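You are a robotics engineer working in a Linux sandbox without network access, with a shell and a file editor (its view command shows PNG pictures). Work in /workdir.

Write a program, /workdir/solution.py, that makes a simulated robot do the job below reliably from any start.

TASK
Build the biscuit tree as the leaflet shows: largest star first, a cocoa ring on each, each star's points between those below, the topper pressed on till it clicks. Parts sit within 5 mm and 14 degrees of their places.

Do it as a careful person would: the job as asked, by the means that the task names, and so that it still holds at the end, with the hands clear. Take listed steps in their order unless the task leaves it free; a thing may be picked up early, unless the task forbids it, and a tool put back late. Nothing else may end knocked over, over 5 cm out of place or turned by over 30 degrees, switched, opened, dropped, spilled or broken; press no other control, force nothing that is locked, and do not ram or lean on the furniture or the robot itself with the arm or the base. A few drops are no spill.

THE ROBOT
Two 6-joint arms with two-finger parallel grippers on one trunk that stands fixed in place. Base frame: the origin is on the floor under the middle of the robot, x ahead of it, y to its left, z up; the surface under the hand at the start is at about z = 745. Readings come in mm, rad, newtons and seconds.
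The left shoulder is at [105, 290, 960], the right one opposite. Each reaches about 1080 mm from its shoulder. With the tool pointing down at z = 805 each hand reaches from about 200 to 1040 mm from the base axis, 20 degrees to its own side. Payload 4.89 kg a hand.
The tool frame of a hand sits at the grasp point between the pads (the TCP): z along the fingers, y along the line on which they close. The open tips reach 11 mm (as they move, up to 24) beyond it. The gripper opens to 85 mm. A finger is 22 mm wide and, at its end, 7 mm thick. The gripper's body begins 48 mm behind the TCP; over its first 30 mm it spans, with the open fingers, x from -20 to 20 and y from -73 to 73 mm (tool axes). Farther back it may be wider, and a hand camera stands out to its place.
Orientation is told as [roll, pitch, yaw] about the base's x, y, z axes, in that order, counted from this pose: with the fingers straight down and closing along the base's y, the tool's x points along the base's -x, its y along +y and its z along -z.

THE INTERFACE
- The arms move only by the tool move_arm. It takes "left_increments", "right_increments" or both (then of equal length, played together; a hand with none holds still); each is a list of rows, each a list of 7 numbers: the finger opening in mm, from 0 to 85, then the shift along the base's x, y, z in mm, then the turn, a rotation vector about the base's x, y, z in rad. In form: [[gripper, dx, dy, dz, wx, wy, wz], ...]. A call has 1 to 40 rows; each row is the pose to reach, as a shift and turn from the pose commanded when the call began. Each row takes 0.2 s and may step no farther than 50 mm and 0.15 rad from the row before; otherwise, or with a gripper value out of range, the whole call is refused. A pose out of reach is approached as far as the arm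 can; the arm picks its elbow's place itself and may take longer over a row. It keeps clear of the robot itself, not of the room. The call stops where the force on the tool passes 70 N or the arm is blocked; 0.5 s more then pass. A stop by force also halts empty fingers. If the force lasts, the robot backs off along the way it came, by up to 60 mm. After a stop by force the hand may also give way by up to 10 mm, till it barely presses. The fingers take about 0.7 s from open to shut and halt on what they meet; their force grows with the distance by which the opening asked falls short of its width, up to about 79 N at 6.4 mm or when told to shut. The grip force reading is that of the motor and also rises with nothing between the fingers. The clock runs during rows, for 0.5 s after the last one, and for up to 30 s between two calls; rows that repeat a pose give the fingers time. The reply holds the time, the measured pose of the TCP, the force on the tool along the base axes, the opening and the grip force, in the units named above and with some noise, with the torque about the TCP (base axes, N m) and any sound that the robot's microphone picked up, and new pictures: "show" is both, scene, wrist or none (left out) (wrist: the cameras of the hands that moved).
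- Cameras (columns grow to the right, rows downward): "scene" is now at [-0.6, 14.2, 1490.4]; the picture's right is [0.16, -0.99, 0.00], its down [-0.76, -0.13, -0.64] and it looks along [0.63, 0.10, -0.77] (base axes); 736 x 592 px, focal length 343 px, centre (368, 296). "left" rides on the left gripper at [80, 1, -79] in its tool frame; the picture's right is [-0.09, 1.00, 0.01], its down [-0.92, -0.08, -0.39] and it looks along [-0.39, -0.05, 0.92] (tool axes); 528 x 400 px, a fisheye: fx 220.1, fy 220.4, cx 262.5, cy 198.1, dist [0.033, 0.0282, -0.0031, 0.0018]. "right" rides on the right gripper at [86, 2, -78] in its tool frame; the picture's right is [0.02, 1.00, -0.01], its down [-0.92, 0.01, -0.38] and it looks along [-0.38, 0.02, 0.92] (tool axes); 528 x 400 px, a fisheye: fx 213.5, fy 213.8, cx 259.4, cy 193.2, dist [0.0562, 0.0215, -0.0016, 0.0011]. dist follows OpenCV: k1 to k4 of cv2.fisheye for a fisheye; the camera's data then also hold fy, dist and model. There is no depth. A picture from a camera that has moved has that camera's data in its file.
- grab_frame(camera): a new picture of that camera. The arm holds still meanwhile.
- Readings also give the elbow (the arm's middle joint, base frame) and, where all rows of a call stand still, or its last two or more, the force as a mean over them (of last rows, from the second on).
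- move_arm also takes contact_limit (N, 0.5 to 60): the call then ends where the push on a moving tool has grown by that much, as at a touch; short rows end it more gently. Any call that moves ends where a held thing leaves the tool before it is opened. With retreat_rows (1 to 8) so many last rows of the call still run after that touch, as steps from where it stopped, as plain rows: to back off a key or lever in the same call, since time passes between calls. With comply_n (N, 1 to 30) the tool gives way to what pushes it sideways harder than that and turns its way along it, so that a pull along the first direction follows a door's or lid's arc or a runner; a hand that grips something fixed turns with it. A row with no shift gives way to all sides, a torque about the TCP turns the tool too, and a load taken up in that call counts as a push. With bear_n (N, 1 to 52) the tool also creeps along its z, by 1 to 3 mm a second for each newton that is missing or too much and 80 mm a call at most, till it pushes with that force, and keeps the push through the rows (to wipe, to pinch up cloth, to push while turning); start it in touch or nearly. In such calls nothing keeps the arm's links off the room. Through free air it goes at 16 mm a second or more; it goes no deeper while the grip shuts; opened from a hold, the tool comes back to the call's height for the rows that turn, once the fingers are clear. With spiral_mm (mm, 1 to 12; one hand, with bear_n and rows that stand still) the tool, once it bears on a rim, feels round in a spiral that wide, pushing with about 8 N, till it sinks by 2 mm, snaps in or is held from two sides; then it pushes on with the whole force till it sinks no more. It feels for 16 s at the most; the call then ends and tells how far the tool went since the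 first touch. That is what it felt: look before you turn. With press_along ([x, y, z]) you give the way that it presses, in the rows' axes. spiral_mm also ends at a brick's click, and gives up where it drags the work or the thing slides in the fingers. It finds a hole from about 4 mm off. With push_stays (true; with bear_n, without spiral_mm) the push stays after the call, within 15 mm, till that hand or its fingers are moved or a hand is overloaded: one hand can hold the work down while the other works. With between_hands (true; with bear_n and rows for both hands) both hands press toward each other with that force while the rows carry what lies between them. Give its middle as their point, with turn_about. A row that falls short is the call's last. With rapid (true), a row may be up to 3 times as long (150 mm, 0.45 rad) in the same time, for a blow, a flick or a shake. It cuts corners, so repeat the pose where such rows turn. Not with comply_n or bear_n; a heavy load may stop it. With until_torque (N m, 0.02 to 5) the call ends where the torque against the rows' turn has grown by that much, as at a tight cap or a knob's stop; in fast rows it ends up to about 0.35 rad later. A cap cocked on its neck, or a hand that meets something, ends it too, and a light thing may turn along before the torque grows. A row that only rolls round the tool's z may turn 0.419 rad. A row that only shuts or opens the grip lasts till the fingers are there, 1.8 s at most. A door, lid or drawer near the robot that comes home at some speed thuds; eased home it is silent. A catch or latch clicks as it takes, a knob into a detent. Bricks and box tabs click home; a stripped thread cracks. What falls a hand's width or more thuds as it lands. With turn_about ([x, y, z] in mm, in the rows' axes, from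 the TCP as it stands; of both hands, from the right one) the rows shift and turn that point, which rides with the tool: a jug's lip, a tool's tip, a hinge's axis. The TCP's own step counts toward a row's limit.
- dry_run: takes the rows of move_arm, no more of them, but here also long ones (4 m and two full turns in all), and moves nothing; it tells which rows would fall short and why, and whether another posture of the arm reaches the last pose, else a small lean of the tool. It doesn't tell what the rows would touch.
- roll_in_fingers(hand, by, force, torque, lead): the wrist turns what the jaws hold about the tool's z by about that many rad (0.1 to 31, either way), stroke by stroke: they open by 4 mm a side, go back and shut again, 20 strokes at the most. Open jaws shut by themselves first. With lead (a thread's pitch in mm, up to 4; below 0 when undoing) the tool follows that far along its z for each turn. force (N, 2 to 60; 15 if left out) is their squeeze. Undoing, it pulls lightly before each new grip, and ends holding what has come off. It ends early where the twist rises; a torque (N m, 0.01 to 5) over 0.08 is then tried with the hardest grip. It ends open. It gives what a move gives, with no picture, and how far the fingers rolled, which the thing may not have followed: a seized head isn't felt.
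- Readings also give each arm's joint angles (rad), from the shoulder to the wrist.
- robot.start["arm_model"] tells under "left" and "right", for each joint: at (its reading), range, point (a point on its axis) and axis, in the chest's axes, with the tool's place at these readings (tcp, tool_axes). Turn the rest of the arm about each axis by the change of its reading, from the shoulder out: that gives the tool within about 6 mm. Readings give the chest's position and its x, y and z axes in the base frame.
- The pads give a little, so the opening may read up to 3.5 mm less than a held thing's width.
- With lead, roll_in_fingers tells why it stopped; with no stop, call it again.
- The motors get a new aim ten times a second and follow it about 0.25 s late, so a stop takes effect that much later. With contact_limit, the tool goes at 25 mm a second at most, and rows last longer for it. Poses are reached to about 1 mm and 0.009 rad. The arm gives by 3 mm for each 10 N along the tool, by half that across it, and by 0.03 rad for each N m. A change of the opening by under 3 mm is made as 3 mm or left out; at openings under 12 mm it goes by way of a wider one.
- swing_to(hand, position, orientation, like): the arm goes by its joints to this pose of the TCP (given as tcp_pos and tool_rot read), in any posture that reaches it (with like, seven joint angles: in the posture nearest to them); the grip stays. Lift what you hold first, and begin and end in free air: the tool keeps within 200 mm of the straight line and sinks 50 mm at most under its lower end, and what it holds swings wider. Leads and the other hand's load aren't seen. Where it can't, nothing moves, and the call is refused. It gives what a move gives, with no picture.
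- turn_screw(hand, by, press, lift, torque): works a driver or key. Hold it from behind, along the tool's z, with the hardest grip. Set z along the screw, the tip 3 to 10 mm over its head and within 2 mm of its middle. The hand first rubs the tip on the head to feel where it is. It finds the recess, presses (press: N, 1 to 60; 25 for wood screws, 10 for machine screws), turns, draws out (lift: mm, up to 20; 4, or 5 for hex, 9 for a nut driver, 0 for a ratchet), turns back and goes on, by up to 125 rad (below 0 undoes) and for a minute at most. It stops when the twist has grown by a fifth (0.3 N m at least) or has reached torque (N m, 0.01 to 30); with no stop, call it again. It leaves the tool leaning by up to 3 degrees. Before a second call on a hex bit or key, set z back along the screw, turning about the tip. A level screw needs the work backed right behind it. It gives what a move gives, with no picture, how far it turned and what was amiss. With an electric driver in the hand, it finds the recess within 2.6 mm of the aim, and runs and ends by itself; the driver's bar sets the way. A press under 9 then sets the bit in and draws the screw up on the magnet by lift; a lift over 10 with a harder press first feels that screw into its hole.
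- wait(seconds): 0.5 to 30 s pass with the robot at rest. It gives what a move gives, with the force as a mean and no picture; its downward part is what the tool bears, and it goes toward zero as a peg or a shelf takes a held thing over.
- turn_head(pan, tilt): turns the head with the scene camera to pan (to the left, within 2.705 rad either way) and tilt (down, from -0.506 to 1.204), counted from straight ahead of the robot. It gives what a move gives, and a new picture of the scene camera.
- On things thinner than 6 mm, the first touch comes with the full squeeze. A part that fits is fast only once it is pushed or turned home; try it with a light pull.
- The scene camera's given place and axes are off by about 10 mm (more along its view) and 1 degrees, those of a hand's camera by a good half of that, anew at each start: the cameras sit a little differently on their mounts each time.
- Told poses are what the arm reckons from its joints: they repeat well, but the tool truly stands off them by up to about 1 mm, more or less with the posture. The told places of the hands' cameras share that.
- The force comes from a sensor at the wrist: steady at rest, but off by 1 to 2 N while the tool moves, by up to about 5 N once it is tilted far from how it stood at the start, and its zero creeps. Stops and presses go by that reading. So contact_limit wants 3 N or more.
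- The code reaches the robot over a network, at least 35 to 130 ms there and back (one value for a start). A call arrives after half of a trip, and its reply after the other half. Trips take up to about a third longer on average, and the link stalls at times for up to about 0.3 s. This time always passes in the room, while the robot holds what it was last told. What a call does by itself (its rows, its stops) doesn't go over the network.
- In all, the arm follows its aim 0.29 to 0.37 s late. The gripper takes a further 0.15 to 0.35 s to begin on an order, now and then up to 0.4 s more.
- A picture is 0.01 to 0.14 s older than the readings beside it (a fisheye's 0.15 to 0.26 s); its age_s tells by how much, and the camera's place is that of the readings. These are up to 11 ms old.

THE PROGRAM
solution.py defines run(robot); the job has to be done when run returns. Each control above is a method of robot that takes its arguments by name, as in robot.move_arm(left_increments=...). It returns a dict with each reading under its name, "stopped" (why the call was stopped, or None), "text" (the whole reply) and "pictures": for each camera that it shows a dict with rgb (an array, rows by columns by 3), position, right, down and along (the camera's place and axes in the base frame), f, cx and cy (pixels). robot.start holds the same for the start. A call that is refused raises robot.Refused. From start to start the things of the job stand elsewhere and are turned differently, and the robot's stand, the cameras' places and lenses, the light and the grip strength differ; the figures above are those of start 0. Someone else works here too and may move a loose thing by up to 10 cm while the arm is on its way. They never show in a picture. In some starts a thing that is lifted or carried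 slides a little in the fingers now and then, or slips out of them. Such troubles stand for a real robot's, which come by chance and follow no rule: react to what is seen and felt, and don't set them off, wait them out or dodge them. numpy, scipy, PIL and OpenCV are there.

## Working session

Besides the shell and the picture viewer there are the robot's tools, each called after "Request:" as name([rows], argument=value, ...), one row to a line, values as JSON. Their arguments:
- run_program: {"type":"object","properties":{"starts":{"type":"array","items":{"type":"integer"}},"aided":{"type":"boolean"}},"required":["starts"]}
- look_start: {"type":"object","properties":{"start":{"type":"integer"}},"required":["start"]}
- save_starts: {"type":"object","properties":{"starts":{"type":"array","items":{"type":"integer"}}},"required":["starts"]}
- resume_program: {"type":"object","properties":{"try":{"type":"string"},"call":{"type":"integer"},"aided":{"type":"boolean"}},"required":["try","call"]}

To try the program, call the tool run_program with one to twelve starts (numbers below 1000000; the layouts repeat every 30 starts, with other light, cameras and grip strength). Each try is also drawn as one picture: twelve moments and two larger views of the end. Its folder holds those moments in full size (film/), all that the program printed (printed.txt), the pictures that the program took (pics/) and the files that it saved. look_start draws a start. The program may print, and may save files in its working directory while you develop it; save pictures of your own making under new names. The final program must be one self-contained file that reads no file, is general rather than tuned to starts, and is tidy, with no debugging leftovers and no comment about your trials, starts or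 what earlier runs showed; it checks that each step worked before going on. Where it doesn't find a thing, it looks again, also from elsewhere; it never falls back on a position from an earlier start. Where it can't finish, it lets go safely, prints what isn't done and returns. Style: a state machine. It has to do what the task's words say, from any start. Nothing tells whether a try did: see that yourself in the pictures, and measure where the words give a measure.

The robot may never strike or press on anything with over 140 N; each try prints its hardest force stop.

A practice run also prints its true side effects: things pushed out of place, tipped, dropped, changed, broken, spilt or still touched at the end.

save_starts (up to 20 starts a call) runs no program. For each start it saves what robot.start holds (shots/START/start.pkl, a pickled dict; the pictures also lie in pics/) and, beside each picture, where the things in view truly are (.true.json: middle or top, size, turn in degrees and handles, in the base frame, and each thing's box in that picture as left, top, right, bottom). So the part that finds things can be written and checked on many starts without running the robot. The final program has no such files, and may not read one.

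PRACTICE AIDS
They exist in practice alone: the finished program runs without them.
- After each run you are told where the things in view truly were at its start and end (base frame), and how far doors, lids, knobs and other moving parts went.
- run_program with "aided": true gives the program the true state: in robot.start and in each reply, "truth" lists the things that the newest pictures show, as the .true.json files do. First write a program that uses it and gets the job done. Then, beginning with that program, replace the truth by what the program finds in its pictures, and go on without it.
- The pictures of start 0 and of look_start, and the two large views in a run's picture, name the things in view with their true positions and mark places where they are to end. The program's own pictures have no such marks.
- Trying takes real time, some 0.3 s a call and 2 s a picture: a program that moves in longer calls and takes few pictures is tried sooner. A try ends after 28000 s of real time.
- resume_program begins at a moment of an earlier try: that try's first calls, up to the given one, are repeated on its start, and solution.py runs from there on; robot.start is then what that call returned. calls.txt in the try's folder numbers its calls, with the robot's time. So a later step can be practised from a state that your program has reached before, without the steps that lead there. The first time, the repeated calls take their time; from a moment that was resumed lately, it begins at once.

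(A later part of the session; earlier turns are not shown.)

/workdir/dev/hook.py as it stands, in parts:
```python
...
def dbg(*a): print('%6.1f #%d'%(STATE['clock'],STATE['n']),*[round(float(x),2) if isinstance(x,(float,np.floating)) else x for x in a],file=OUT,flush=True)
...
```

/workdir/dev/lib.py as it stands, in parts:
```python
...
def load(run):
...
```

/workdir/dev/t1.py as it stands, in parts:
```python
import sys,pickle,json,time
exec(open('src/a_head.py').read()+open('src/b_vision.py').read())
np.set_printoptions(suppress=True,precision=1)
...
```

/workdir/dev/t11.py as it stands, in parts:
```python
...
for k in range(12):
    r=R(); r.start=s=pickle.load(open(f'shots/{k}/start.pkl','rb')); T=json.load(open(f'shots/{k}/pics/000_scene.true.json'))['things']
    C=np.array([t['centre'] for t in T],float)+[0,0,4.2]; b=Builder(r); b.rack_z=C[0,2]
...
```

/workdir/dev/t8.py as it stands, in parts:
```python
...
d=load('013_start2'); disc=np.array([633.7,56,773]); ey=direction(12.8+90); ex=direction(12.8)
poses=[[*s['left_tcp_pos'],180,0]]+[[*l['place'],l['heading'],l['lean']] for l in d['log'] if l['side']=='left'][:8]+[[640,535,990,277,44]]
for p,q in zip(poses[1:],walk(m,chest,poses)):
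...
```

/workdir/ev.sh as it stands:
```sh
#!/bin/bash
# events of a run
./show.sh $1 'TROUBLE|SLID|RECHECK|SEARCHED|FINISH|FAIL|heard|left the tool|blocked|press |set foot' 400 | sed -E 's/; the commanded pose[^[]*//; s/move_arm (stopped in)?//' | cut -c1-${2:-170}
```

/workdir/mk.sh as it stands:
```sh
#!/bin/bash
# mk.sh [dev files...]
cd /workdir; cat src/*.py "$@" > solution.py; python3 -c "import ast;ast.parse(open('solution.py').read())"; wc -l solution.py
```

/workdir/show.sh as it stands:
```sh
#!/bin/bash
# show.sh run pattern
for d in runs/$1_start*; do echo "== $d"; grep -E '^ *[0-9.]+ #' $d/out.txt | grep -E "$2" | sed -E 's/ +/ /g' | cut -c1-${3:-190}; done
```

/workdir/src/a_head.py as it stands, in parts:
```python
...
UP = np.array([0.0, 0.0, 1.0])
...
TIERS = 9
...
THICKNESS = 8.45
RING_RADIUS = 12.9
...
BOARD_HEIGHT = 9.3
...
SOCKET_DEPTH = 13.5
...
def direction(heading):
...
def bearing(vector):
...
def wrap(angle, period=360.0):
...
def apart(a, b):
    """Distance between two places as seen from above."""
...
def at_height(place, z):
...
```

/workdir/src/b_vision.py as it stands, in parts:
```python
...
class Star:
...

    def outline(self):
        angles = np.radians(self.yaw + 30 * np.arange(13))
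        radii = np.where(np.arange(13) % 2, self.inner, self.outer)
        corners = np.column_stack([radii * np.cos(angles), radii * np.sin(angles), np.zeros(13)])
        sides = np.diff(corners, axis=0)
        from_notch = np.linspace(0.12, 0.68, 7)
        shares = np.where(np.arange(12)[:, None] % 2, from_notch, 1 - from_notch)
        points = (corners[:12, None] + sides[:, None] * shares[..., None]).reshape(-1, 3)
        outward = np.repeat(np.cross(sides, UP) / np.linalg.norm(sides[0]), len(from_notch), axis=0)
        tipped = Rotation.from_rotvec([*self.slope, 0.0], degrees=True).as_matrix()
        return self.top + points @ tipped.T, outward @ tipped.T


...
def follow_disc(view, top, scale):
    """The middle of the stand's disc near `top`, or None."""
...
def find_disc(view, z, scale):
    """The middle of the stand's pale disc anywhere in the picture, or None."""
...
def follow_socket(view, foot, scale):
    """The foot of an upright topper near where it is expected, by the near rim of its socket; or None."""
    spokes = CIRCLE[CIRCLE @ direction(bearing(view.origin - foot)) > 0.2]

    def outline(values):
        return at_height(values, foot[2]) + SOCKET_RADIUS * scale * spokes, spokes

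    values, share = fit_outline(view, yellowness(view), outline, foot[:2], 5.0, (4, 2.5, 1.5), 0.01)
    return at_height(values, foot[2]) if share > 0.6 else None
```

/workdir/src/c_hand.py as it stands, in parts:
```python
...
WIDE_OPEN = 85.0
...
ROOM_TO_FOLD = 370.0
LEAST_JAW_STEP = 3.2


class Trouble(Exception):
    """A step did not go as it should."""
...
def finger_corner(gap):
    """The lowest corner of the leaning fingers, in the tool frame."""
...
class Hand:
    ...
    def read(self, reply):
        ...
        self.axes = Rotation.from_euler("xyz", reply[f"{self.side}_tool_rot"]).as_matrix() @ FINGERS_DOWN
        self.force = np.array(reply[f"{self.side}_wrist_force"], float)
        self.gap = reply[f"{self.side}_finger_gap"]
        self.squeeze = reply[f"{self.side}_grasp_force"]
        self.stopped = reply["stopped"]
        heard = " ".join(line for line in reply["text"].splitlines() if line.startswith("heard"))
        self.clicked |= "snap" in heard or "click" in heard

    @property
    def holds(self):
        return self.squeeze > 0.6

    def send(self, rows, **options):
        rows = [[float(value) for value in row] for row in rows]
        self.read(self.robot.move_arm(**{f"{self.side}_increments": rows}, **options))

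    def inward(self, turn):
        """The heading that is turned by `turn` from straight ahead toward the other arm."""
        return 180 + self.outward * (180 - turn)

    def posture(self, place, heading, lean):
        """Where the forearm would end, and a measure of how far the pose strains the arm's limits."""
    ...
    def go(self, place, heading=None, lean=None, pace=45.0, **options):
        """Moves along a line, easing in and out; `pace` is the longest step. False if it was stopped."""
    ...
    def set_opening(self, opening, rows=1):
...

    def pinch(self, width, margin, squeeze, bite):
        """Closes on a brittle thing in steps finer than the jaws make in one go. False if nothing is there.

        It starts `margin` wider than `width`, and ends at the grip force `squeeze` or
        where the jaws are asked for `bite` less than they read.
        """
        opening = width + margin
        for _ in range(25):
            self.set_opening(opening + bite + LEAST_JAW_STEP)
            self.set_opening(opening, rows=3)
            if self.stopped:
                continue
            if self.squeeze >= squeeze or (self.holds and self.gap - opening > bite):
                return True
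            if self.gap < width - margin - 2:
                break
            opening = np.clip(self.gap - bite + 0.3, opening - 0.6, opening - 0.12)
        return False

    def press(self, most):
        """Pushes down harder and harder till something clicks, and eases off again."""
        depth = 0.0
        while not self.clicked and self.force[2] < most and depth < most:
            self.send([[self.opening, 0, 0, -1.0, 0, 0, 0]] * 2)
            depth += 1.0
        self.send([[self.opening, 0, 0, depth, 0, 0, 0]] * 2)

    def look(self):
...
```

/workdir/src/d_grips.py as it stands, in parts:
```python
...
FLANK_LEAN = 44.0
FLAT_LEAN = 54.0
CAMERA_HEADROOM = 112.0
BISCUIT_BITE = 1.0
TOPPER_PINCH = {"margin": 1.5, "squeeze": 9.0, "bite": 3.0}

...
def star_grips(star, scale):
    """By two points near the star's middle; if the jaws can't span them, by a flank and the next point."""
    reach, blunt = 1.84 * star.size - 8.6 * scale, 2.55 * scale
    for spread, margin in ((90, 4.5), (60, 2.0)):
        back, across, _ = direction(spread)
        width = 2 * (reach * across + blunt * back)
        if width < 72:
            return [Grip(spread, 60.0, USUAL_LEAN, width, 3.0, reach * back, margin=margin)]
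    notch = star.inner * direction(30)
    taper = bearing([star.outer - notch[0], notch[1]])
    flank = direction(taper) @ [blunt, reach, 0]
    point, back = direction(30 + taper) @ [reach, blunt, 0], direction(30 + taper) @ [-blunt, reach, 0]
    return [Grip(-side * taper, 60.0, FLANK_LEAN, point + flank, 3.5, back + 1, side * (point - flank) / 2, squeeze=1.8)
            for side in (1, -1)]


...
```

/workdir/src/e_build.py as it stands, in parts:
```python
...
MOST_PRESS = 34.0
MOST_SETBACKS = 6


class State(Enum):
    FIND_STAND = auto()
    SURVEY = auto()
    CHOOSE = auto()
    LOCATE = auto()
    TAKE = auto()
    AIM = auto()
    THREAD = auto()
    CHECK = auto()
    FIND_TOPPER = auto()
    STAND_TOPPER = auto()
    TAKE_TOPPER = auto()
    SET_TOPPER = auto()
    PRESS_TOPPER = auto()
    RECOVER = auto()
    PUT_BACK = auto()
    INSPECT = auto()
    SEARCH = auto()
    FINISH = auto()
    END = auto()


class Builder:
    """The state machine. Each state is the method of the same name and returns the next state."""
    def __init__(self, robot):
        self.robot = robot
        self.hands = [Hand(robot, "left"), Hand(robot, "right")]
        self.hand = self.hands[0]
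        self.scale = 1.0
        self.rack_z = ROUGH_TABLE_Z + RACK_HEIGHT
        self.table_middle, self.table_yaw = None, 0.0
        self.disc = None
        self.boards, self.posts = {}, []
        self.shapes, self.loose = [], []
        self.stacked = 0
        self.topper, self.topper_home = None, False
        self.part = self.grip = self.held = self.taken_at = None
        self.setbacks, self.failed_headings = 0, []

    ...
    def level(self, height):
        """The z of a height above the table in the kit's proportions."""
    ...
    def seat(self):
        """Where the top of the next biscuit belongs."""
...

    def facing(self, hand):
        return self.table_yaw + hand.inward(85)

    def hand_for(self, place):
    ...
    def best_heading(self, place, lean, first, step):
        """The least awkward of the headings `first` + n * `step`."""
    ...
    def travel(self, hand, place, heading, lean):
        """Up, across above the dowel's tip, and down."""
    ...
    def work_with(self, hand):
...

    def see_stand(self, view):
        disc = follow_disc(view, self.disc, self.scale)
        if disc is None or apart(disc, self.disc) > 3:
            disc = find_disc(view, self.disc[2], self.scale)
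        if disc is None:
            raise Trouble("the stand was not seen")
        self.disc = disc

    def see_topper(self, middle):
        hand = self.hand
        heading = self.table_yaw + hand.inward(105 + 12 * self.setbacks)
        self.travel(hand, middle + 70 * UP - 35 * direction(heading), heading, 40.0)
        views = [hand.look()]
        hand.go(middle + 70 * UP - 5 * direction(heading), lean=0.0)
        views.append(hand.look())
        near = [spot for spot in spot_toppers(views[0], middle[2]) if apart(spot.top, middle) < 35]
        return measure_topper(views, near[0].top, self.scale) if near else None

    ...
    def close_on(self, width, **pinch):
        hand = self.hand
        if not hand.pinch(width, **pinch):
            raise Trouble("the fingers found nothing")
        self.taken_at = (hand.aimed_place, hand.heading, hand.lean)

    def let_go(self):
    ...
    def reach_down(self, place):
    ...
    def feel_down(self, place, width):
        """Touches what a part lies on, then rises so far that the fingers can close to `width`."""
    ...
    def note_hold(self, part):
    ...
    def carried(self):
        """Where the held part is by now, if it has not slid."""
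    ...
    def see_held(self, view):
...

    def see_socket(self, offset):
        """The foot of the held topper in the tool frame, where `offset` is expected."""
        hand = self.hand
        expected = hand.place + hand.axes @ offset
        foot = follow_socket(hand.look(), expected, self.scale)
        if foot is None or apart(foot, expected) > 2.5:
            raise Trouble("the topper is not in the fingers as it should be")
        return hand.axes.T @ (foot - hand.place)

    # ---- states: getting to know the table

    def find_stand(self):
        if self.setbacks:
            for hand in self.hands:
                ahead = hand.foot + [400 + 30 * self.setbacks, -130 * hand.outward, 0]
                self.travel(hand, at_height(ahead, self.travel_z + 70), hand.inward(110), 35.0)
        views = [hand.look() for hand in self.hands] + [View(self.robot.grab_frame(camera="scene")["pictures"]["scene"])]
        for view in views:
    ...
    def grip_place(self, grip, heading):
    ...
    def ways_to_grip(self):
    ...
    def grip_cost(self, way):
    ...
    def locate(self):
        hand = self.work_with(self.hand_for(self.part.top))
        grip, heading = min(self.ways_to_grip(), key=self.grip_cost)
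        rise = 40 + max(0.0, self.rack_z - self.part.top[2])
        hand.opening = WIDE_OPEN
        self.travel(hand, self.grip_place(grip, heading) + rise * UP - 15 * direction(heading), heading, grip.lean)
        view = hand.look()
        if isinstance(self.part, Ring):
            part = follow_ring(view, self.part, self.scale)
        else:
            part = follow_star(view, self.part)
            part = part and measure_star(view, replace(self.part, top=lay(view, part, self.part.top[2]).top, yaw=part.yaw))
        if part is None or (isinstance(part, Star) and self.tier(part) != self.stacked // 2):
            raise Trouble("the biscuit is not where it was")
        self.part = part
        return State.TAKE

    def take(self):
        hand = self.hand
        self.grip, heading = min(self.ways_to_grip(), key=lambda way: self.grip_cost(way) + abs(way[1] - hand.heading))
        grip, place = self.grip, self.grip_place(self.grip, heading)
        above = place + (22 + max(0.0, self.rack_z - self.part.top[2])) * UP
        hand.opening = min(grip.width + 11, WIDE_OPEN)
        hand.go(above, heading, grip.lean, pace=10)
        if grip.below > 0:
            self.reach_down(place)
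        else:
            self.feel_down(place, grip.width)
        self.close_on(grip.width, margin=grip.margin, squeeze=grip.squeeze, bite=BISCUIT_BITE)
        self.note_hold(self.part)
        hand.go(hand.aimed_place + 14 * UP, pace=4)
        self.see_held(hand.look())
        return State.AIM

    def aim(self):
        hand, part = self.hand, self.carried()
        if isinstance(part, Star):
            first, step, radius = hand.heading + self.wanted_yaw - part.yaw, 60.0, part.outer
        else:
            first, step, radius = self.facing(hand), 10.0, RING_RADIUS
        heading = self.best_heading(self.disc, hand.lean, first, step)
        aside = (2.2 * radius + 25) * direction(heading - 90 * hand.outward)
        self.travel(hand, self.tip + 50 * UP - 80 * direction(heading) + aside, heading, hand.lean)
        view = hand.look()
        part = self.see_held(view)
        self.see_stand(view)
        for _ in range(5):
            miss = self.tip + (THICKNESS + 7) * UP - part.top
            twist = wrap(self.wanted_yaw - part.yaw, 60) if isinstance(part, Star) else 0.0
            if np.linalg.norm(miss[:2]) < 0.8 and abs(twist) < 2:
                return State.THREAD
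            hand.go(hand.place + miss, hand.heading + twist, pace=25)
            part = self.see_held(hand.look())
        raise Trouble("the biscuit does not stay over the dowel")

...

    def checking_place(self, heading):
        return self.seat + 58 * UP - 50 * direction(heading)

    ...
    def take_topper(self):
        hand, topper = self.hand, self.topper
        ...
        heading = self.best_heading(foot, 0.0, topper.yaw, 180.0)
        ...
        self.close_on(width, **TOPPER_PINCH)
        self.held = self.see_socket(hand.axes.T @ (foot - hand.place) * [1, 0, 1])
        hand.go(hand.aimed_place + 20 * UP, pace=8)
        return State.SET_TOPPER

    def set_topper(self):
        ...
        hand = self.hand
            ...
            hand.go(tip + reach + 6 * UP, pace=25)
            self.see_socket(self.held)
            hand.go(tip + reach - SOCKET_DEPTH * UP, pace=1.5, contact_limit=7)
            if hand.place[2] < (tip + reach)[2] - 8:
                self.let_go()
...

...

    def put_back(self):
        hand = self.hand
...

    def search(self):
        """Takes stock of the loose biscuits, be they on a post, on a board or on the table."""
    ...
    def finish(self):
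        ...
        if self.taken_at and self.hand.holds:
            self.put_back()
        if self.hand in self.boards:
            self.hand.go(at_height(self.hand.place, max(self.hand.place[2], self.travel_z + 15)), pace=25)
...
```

```bash
cd /workdir && cp -r src /tmp/src_016 && python3 - <<'E'
import re
def sub(f,a,b,n=1):
    s=open(f).read(); assert s.count(a)>=1,(f,a); assert n!=1 or s.count(a)==1,(f,a,s.count(a)); open(f,'w').write(s.replace(a,b))
def between(f,a,b,new):
    s=open(f).read(); i=s.index(a); j=s.index(b,i); open(f,'w').write(s[:i]+new+s[j:])
H,G,B,V='src/c_hand.py','src/d_grips.py','src/e_build.py','src/b_vision.py'
sub(H,"LEAST_JAW_STEP = 3.2\n","LEAST_JAW_STEP = 3.2\nMOST_BITE = 0.97\n")
between(H,"    def pinch(","    def press(",'''    def pinch(self, width, margin, squeeze):
        """Closes on a brittle thing in steps finer than the jaws make in one go. False if nothing is there.

        It starts `margin` wider than `width` and ends at the grip force `squeeze`. The jaws are
        never asked for more than MOST_BITE under what they read, so weak ones settle for less.
        """
        opening = width + margin
        for _ in range(30):
            self.set_opening(opening + MOST_BITE + LEAST_JAW_STEP)
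            self.set_opening(opening, rows=3)
            if self.stopped:
                continue
            if self.gap - opening > 0.8 * MOST_BITE:
                squeeze *= 0.9
            if self.squeeze >= squeeze:
                return self.holds
            if self.gap < width - margin - 2:
                break
            step = np.clip(opening - self.gap + 0.7 * MOST_BITE, 0.12, 0.6)
            opening = max(opening - step, self.gap - MOST_BITE)
        return False

''')
sub(G,'''BISCUIT_BITE = 1.0
TOPPER_PINCH = {"margin": 1.5, "squeeze": 9.0, "bite": 3.0}''','''TOPPER_PINCH = {"margin": 1.8, "squeeze": 2.5}''')
sub(G,"squeeze=1.8)","squeeze=3.0)")
sub(V,'''    def outline(self):
        angles = np.radians(self.yaw''','''    @property
    def tilt(self):
        return math.hypot(*self.slope)

    def outline(self):
        angles = np.radians(self.yaw''')
sub(B,"MOST_SETBACKS = 6\n","MOST_SETBACKS = 8\nLARGE_TIERS = 4\n")
sub(B,"    TAKE = auto()\n","    REACH = auto()\n    TAKE = auto()\n")
between(B,"    def see_stand(","    def see_topper(",'''    def see_stand(self, view, doubt=0.0):
        """Notes where the stand is, unless that is within `doubt` of where it was."""
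        disc = follow_disc(view, self.disc, self.scale)
        if disc is None or apart(disc, self.disc) > 3:
            disc = find_disc(view, self.disc[2], self.scale)
        if disc is None:
            raise Trouble("the stand was not seen")
        if apart(disc, self.disc) > doubt:
            self.disc = disc

    def visit_stand(self):
        hand, heading = self.hand, self.facing(self.hand)
        hand.opening = WIDE_OPEN
        self.travel(hand, self.tip + 50 * UP - 70 * direction(heading), heading, FLANK_LEAN)
        self.see_stand(hand.look())

''')
sub(B,'''    def facing(self, hand):''','''    @property
    def hides_stand(self):
        """Whether the next biscuit is so large that the camera sees little past it."""
        return self.stacked in range(0, 2 * LARGE_TIERS, 2)

    def facing(self, hand):''')
sub(B,'''        hand = self.work_with(self.hand_for(self.part.top))
        grip, heading''','''        hand = self.work_with(self.hand_for(self.part.top))
        if self.hides_stand:
            self.visit_stand()
        grip, heading''')
between(B,"        self.part = part\n        return State.TAKE","    def checking_place",'''        self.part = part
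        return State.REACH

    def reach(self):
        hand = self.hand
        self.grip, heading = min(self.ways_to_grip(), key=lambda way: self.grip_cost(way) + abs(way[1] - hand.heading))
        grip, place = self.grip, self.grip_place(self.grip, heading)
        above = place + (22 + max(0.0, self.rack_z - self.part.top[2])) * UP
        hand.opening = min(grip.width + 11, WIDE_OPEN)
        hand.go(above, heading, grip.lean, pace=10)
        if grip.below > 0:
            self.reach_down(place)
        else:
            self.feel_down(place, grip.width)
        return State.TAKE

    def take(self):
        """Pinches and lifts a little; a star that sags is set down again and pinched more firmly."""
        hand, grip = self.hand, self.grip
        place = hand.aimed_place
        for firmness in (1.0, 1.3, 1.6, 2.0):
            self.close_on(grip.width, margin=grip.margin, squeeze=firmness * grip.squeeze)
            self.note_hold(self.part)
            self.first_hold = self.held
            hand.go(place + 7 * UP, pace=0.7 if self.hides_stand else 3)
            if self.sag(self.see_held(hand.look())) < self.sag(self.part) + 2:
                break
            hand.go(place, pace=3)
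        hand.go(place + 18 * UP, pace=5)
        return State.AIM

    def sag(self, part):
        """By what angle the part hangs down ahead of the fingers."""
        return direction(self.hand.heading + 90)[:2] @ part.slope

    def aim(self):
        hand, part = self.hand, self.carried()
        if isinstance(part, Star):
            first, step, radius = hand.heading + self.wanted_yaw - part.yaw, 60.0, part.outer
        else:
            first, step, radius = self.facing(hand), 10.0, RING_RADIUS
        heading = self.best_heading(self.disc, hand.lean, first, step)
        aside = (2.2 * radius + 25) * direction(heading - 90 * hand.outward)
        self.travel(hand, self.tip + 50 * UP - 80 * direction(heading) + aside, heading, hand.lean)
        view = hand.look()
        part = self.see_held(view)
        if self.sag(part) < -8:
            return State.PUT_BACK
        self.see_stand(view, doubt=3.0 if self.hides_stand else 0.0)
        for _ in range(5):
            clearance = 7 + radius * math.sin(math.radians(max(self.sag(part), 0.0)))
            miss = self.tip + (THICKNESS + clearance) * UP - part.top
            twist = wrap(self.wanted_yaw - part.yaw, 60) if isinstance(part, Star) else 0.0
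            if np.linalg.norm(miss[:2]) < 0.7 and abs(twist) < 2:
                return State.THREAD
            if miss[2] > 3:
                hand.go(hand.place + miss[2] * UP)
                miss[2] = 0.0
            hand.go(hand.place + miss, hand.heading + twist, pace=25)
            part = self.see_held(hand.look())
        raise Trouble("the biscuit does not stay over the dowel")

    def level_on_tip(self):
        """Rests a sagging star on the dowel's tip and lowers the fingers to its height."""
        hand = self.hand
        hand.go(hand.place + self.tip + 3 * UP - self.carried().top, pace=5)
        self.held = self.first_hold
        hand.go(hand.place + self.tip - 3 * UP - self.carried().top, pace=3)

    def thread(self):
        hand, grip = self.hand, self.grip
        if self.sag(self.carried()) > 15:
            self.level_on_tip()
        rests_on_fingers_level = isinstance(self.part, Ring) or not self.stacked
        below = min(grip.below, 0.0) if rests_on_fingers_level else grip.below
        corner_z = self.seat[2] - THICKNESS * self.scale - below + 1.0
        place = at_height(hand.aimed_place, corner_z - (hand.axes @ finger_corner(grip.width))[2])
        hand.go(place, pace=6, contact_limit=4)
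        if hand.place[2] > place[2] + 5:
            raise Trouble("the biscuit did not go down the dowel")
        self.let_go()
        hand.go(hand.place + 16 * UP, pace=8)
        hand.opening = WIDE_OPEN
        hand.go(self.checking_place(hand.heading), pace=15)
        return State.CHECK

''')
sub(B,"self.part = self.grip = self.held = self.taken_at = None","self.part = self.grip = self.held = self.first_hold = self.taken_at = None")
sub(V,'''    @property
    def tilt(self):
        return math.hypot(*self.slope)

''','')
between(B,"    def see_socket(","    # ---- states: getting",'''    def see_socket(self):
        """Checks that the foot of the held topper is still at its place in the tool frame."""
        hand = self.hand
        expected = hand.place + hand.axes @ self.held
        foot = follow_socket(hand.look(), expected, self.scale)
        if foot is None or apart(foot, expected) > 3.5:
            raise Trouble("the topper is not in the fingers as it should be")

''')
sub(B,'''        self.held = self.see_socket(hand.axes.T @ (foot - hand.place) * [1, 0, 1])
        hand.go(hand.aimed_place + 20 * UP, pace=8)
''','''        self.held = hand.axes.T @ (foot - hand.place) * [1, 0, 1]
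        hand.go(hand.aimed_place + 20 * UP, pace=5)
        self.see_socket()
''')
sub(B,'''            self.see_socket(self.held)
            hand.go(tip + reach - SOCKET_DEPTH * UP, pace=1.5, contact_limit=7)
''','''            hand.go(tip + reach - (SOCKET_DEPTH - 1) * UP, pace=0.8, contact_limit=3.5)
            self.see_socket()
''')
between(B,"    def put_back(","    def search(",'''    def set_down(self):
        """Brings the held part back to where it lay, however it has slid in the fingers."""
        hand = self.hand
        place, heading, lean = self.taken_at
        hand.go(at_height(hand.place, self.travel_z + 15))
        if self.stacked < 2 * TIERS:
            hand.go(hand.place, lean=np.clip(lean + self.sag(self.carried()), 15.0, FLAT_LEAN))
            self.travel(hand, at_height(place, self.travel_z), heading, hand.lean)
            place = hand.place + self.part.top - self.carried().top
        self.travel(hand, at_height(place, self.travel_z), heading, hand.lean)
        hand.go(place + 30 * UP)
        hand.go(place - 2 * UP, pace=2, contact_limit=4)
        self.let_go()
        hand.go(hand.place + 30 * UP, pace=10)

    def put_back(self):
        self.set_down()
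        return State.LOCATE if self.stacked < 2 * TIERS else State.FIND_TOPPER

    def inspect(self):
        """Goes to look whether the lost biscuit has slid down the dowel."""
        self.visit_stand()
        self.travel(self.hand, self.checking_place(self.hand.heading), self.hand.heading, FLANK_LEAN)
        return State.CHECK

''')
sub(B,"            self.put_back()\n","            self.set_down()\n")
sub(V,"bearing(view.origin - foot)) > 0.2]","bearing(view.origin - foot)) > 0.6]")
E
cat > dev/t13.py <<'E'
exec(open('/workdir/dev/lib.py').read())
_fit=fit_outline
def fit_outline(*a):
    global SH
    r=_fit(*a); SH=r[1]; return r
for run in ('016_start3','016_start2','016_start9','016_start10','016_start11'):
    d=load(run); sc=d.get('scale',1)
    L=[l for l in d['log'] if l['gap']<25 and l['n']>600 and abs(l['axes'][2,2])>0.99]
    for l in L:
        v=view(d,l); out=[]
        for dz in (0,4,7,11):
            e=l['place']+l['axes']@[0,0,finger_corner(21)[2]+5+dz]
            f=follow_socket(v,e,sc)
            out.append('%s %.2f'%(f is not None and (l['axes'].T@(f-e))[:2].round(1),SH))
        print(run,l['n'],l['tag'],' | '.join(out))
E
python3 dev/t13.py
```

```text
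016_start3 735 take_topper [-0.3 -0.2] 0.89 | [-3.  -0.5] 0.94 | [-5.  -0.6] 1.00 | False 0.00
016_start3 739 set_topper [-0.7  0. ] 0.83 | [-3.4 -0.2] 0.89 | [-5.5 -0.7] 0.78 | False 0.00
016_start3 741 set_topper [0.9 0.2] 0.83 | [-1.6  0. ] 0.83 | [-3.6 -0.2] 1.00 | False 0.50
016_start3 788 take_topper [-0.3  0.1] 1.00 | [-2.9 -0.3] 1.00 | [-4.9 -0.5] 1.00 | False 0.00
016_start3 792 set_topper [-0.3 -0.6] 0.89 | [-2.9 -0.9] 0.94 | [-4.9 -1. ] 1.00 | False 0.00
016_start3 794 set_topper [1.  0.4] 0.83 | [-1.6 -0. ] 0.89 | [-3.6 -0.2] 0.89 | [-6.2 -0.5] 0.94
016_start3 841 take_topper [-0.3 -0.1] 1.00 | [-3.  -0.4] 1.00 | [-5.  -0.7] 1.00 | False 0.00
016_start3 845 set_topper [-0.6  0.2] 0.94 | [-3.2 -0.1] 0.94 | [-5.2 -0.3] 1.00 | False 0.00
016_start3 847 set_topper [0.8 0.5] 0.78 | [-1.8  0.1] 0.83 | [-3.7 -0.1] 0.89 | False 0.33
016_start3 894 take_topper [ 0.  -0.1] 1.00 | [-2.6 -0.5] 1.00 | [-4.6 -0.6] 1.00 | False 0.00
016_start3 898 set_topper [-0.1 -0.2] 0.83 | [-2.8 -0.5] 1.00 | [-4.8 -0.7] 1.00 | False 0.00
016_start3 900 set_topper [1.1 0.2] 0.89 | [-1.5 -0.1] 0.83 | [-3.5 -0.3] 0.83 | False 0.44
016_start2 812 take_topper [-1.3 -0.1] 0.88 | [-4.2 -0.2] 1.00 | False 0.00 | False 0.00
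016_start2 816 set_topper [-1.1 -0.2] 0.82 | [-4.  -0.2] 1.00 | False 0.00 | False 0.00
016_start2 818 set_topper [0.5 0.1] 0.88 | [-2.4  0. ] 0.88 | [-4.5 -0. ] 0.94 | False 0.06
016_start2 822 set_topper [0.1 0.5] 0.88 | [-2.7  0.5] 0.88 | [-4.9  0.3] 1.00 | False 0.00
016_start2 826 set_topper [-0.3  0.2] 0.88 | [-3.1  0.2] 0.88 | [-5.3  0.3] 0.94 | False 0.18
016_start9 692 take_topper [-0.4  0.7] 1.00 | [-3.1  0.7] 1.00 | [-5.2  0.6] 1.00 | False 0.00
016_start9 696 set_topper [-0.4  0.8] 1.00 | [-3.2  0.7] 1.00 | [-5.3  0.6] 1.00 | False 0.00
016_start9 698 set_topper [1.2 1.2] 0.94 | [-1.3  1.2] 1.00 | [-3.1  1.2] 0.71 | False 0.24
016_start10 723 take_topper [-1.6  0.4] 1.00 | [-4.2  0.3] 1.00 | False 0.00 | False 0.00
016_start10 727 set_topper [-1.3  0.6] 1.00 | [-3.8  0.6] 1.00 | [-5.9  0.3] 0.71 | False 0.29
016_start10 729 set_topper [-0.1  0.7] 0.88 | [-2.5  0.7] 0.94 | [-4.4  0.6] 0.94 | False 0.24
016_start11 717 take_topper [-0.   0.1] 1.00 | [-2.7  0.1] 1.00 | [-4.7  0. ] 1.00 | False 0.00
016_start11 721 set_topper [-0.   0.2] 0.94 | [-2.7  0.2] 1.00 | [-4.7  0.2] 1.00 | False 0.00
016_start11 723 set_topper [1.1 0.3] 1.00 | [-1.4  0.4] 1.00 | [-3.4  0.4] 1.00 | False 0.17
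```

```bash
cd /workdir && python3 - <<'E'
def sub(f,a,b,n=1):
    s=open(f).read(); assert s.count(a)==1,(f,a,s.count(a)); open(f,'w').write(s.replace(a,b))
B='src/e_build.py'
sub(B,'''        if self.sag(part) < -8:
            return State.PUT_BACK
''','''        if self.sag(part) < -8:
            raise Trouble("the star is tipped up in the fingers")
''')
sub(B,"place, heading, lean = self.taken_at","place, heading = self.taken_at")
sub(B,"(hand.aimed_place, hand.heading, hand.lean)","(hand.aimed_place, hand.heading)")
sub(B,"np.clip(lean + self.sag","np.clip(hand.lean + self.sag")
import pickle
m={k:[round(x) for x in pickle.load(open(f'shots/{k}/start.pkl','rb'))['left_tcp_pos']] for k in range(12)}
open('dev/which.py','w').write('STARTS=%r\ndef which(robot): return min(STARTS,key=lambda k:np.linalg.norm(np.subtract(STARTS[k],robot.start["left_tcp_pos"])))\n'%m)
E
cat > dev/faults.py <<'E'

# ---- fault injection
F=dict(plan={},until=99,skip=0,done=set())
def due(kind):
    key=(kind,B.stacked)
    if F['plan'].get(B.stacked)==kind and key not in F['done']:
        F['done'].add(key); dbg('FAULT',kind,B.stacked); return True
_take=Builder.take
def take(b):
    h,g=b.hand,b.grip
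    if due('droop'):
        b.close_on(g.width,margin=g.margin,squeeze=g.squeeze); o=h.opening
        for i in range(20):
            h.set_opening(o+4.2); h.set_opening(o,rows=3); dbg('  weak',o-g.width,h.squeeze)
            if 1.0<h.squeeze<1.7: break
            o+=0.12 if h.squeeze>=1.7 else -0.05
        b.note_hold(b.part); b.first_hold=b.held; h.go(h.aimed_place+18*UP,pace=5); return State.AIM
    if due('weak'):
        b.grip=replace(g,squeeze=1.0)
    r=_take(b)
    for kind,height in (('moved',2),('drop',45)):
        if due(kind):
            others=[p.top for p in b.loose]+b.posts
            rad=b.part.outer if isinstance(b.part,Star) else 13
            c=[b.part.top+d*direction(a) for d in (60,80,100) for a in range(0,360,15)]
            c=[p for p in c if apart(p,b.boards[h])<apart(b.part.top,b.boards[h])+10] or c
            spot=max(c,key=lambda p:min(apart(p+k*direction(h.heading),o) for o in others for k in (0,-40,-80)))
            p=h.place+at_height(spot,b.level(BOARD_HEIGHT+THICKNESS)+height+max(g.below,0))-b.carried().top
            h.go(h.place+50*UP); h.go(at_height(p,h.place[2])); h.go(p,pace=4,contact_limit=4)
            h.set_opening(h.opening+13,rows=3); h.go(h.place+60*UP,pace=10)
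    return r
Builder.take=take
_thread=Builder.thread
def thread(b):
    h=b.hand
    if due('miss'): h.go(h.aimed_place+4.5*direction(h.heading+90))
    if due('twist'): 
        t=b.carried().top; h.go(h.aimed_place,h.heading+20); h.go(h.place+t-b.carried().top)
    if due('fall'): h.go(h.aimed_place-40*UP,pace=6); h.set_opening(h.opening+13,rows=3)
    return _thread(b)
Builder.thread=thread
_choose=Builder.choose
def choose(b):
    if b.stacked>=F['until']: b.stacked=18
    return _choose(b)
Builder.choose=choose
_run=run
def run(robot):
    F['plan'],F['until']=PLANS[which(robot)]
    _run(robot)
E
cat > dev/p17.py <<'E'
PLANS={0:({0:'weak',2:'droop'},3),2:({0:'droop',1:'miss'},3),6:({0:'miss',2:'twist'},3),3:({1:'moved',3:'drop'},4),4:({0:'moved'},1),1:({0:'drop'},1),8:({1:'fall',2:'fall'},3),5:({0:'twist',2:'moved'},3),7:({},0)}
E
./mk.sh dev/hook.py dev/trace.py dev/which.py dev/p17.py dev/faults.py; sed -i "s/'TROUBLE|/'FAULT|TROUBLE|/" ev.sh
```

```text
1510 solution.py
```

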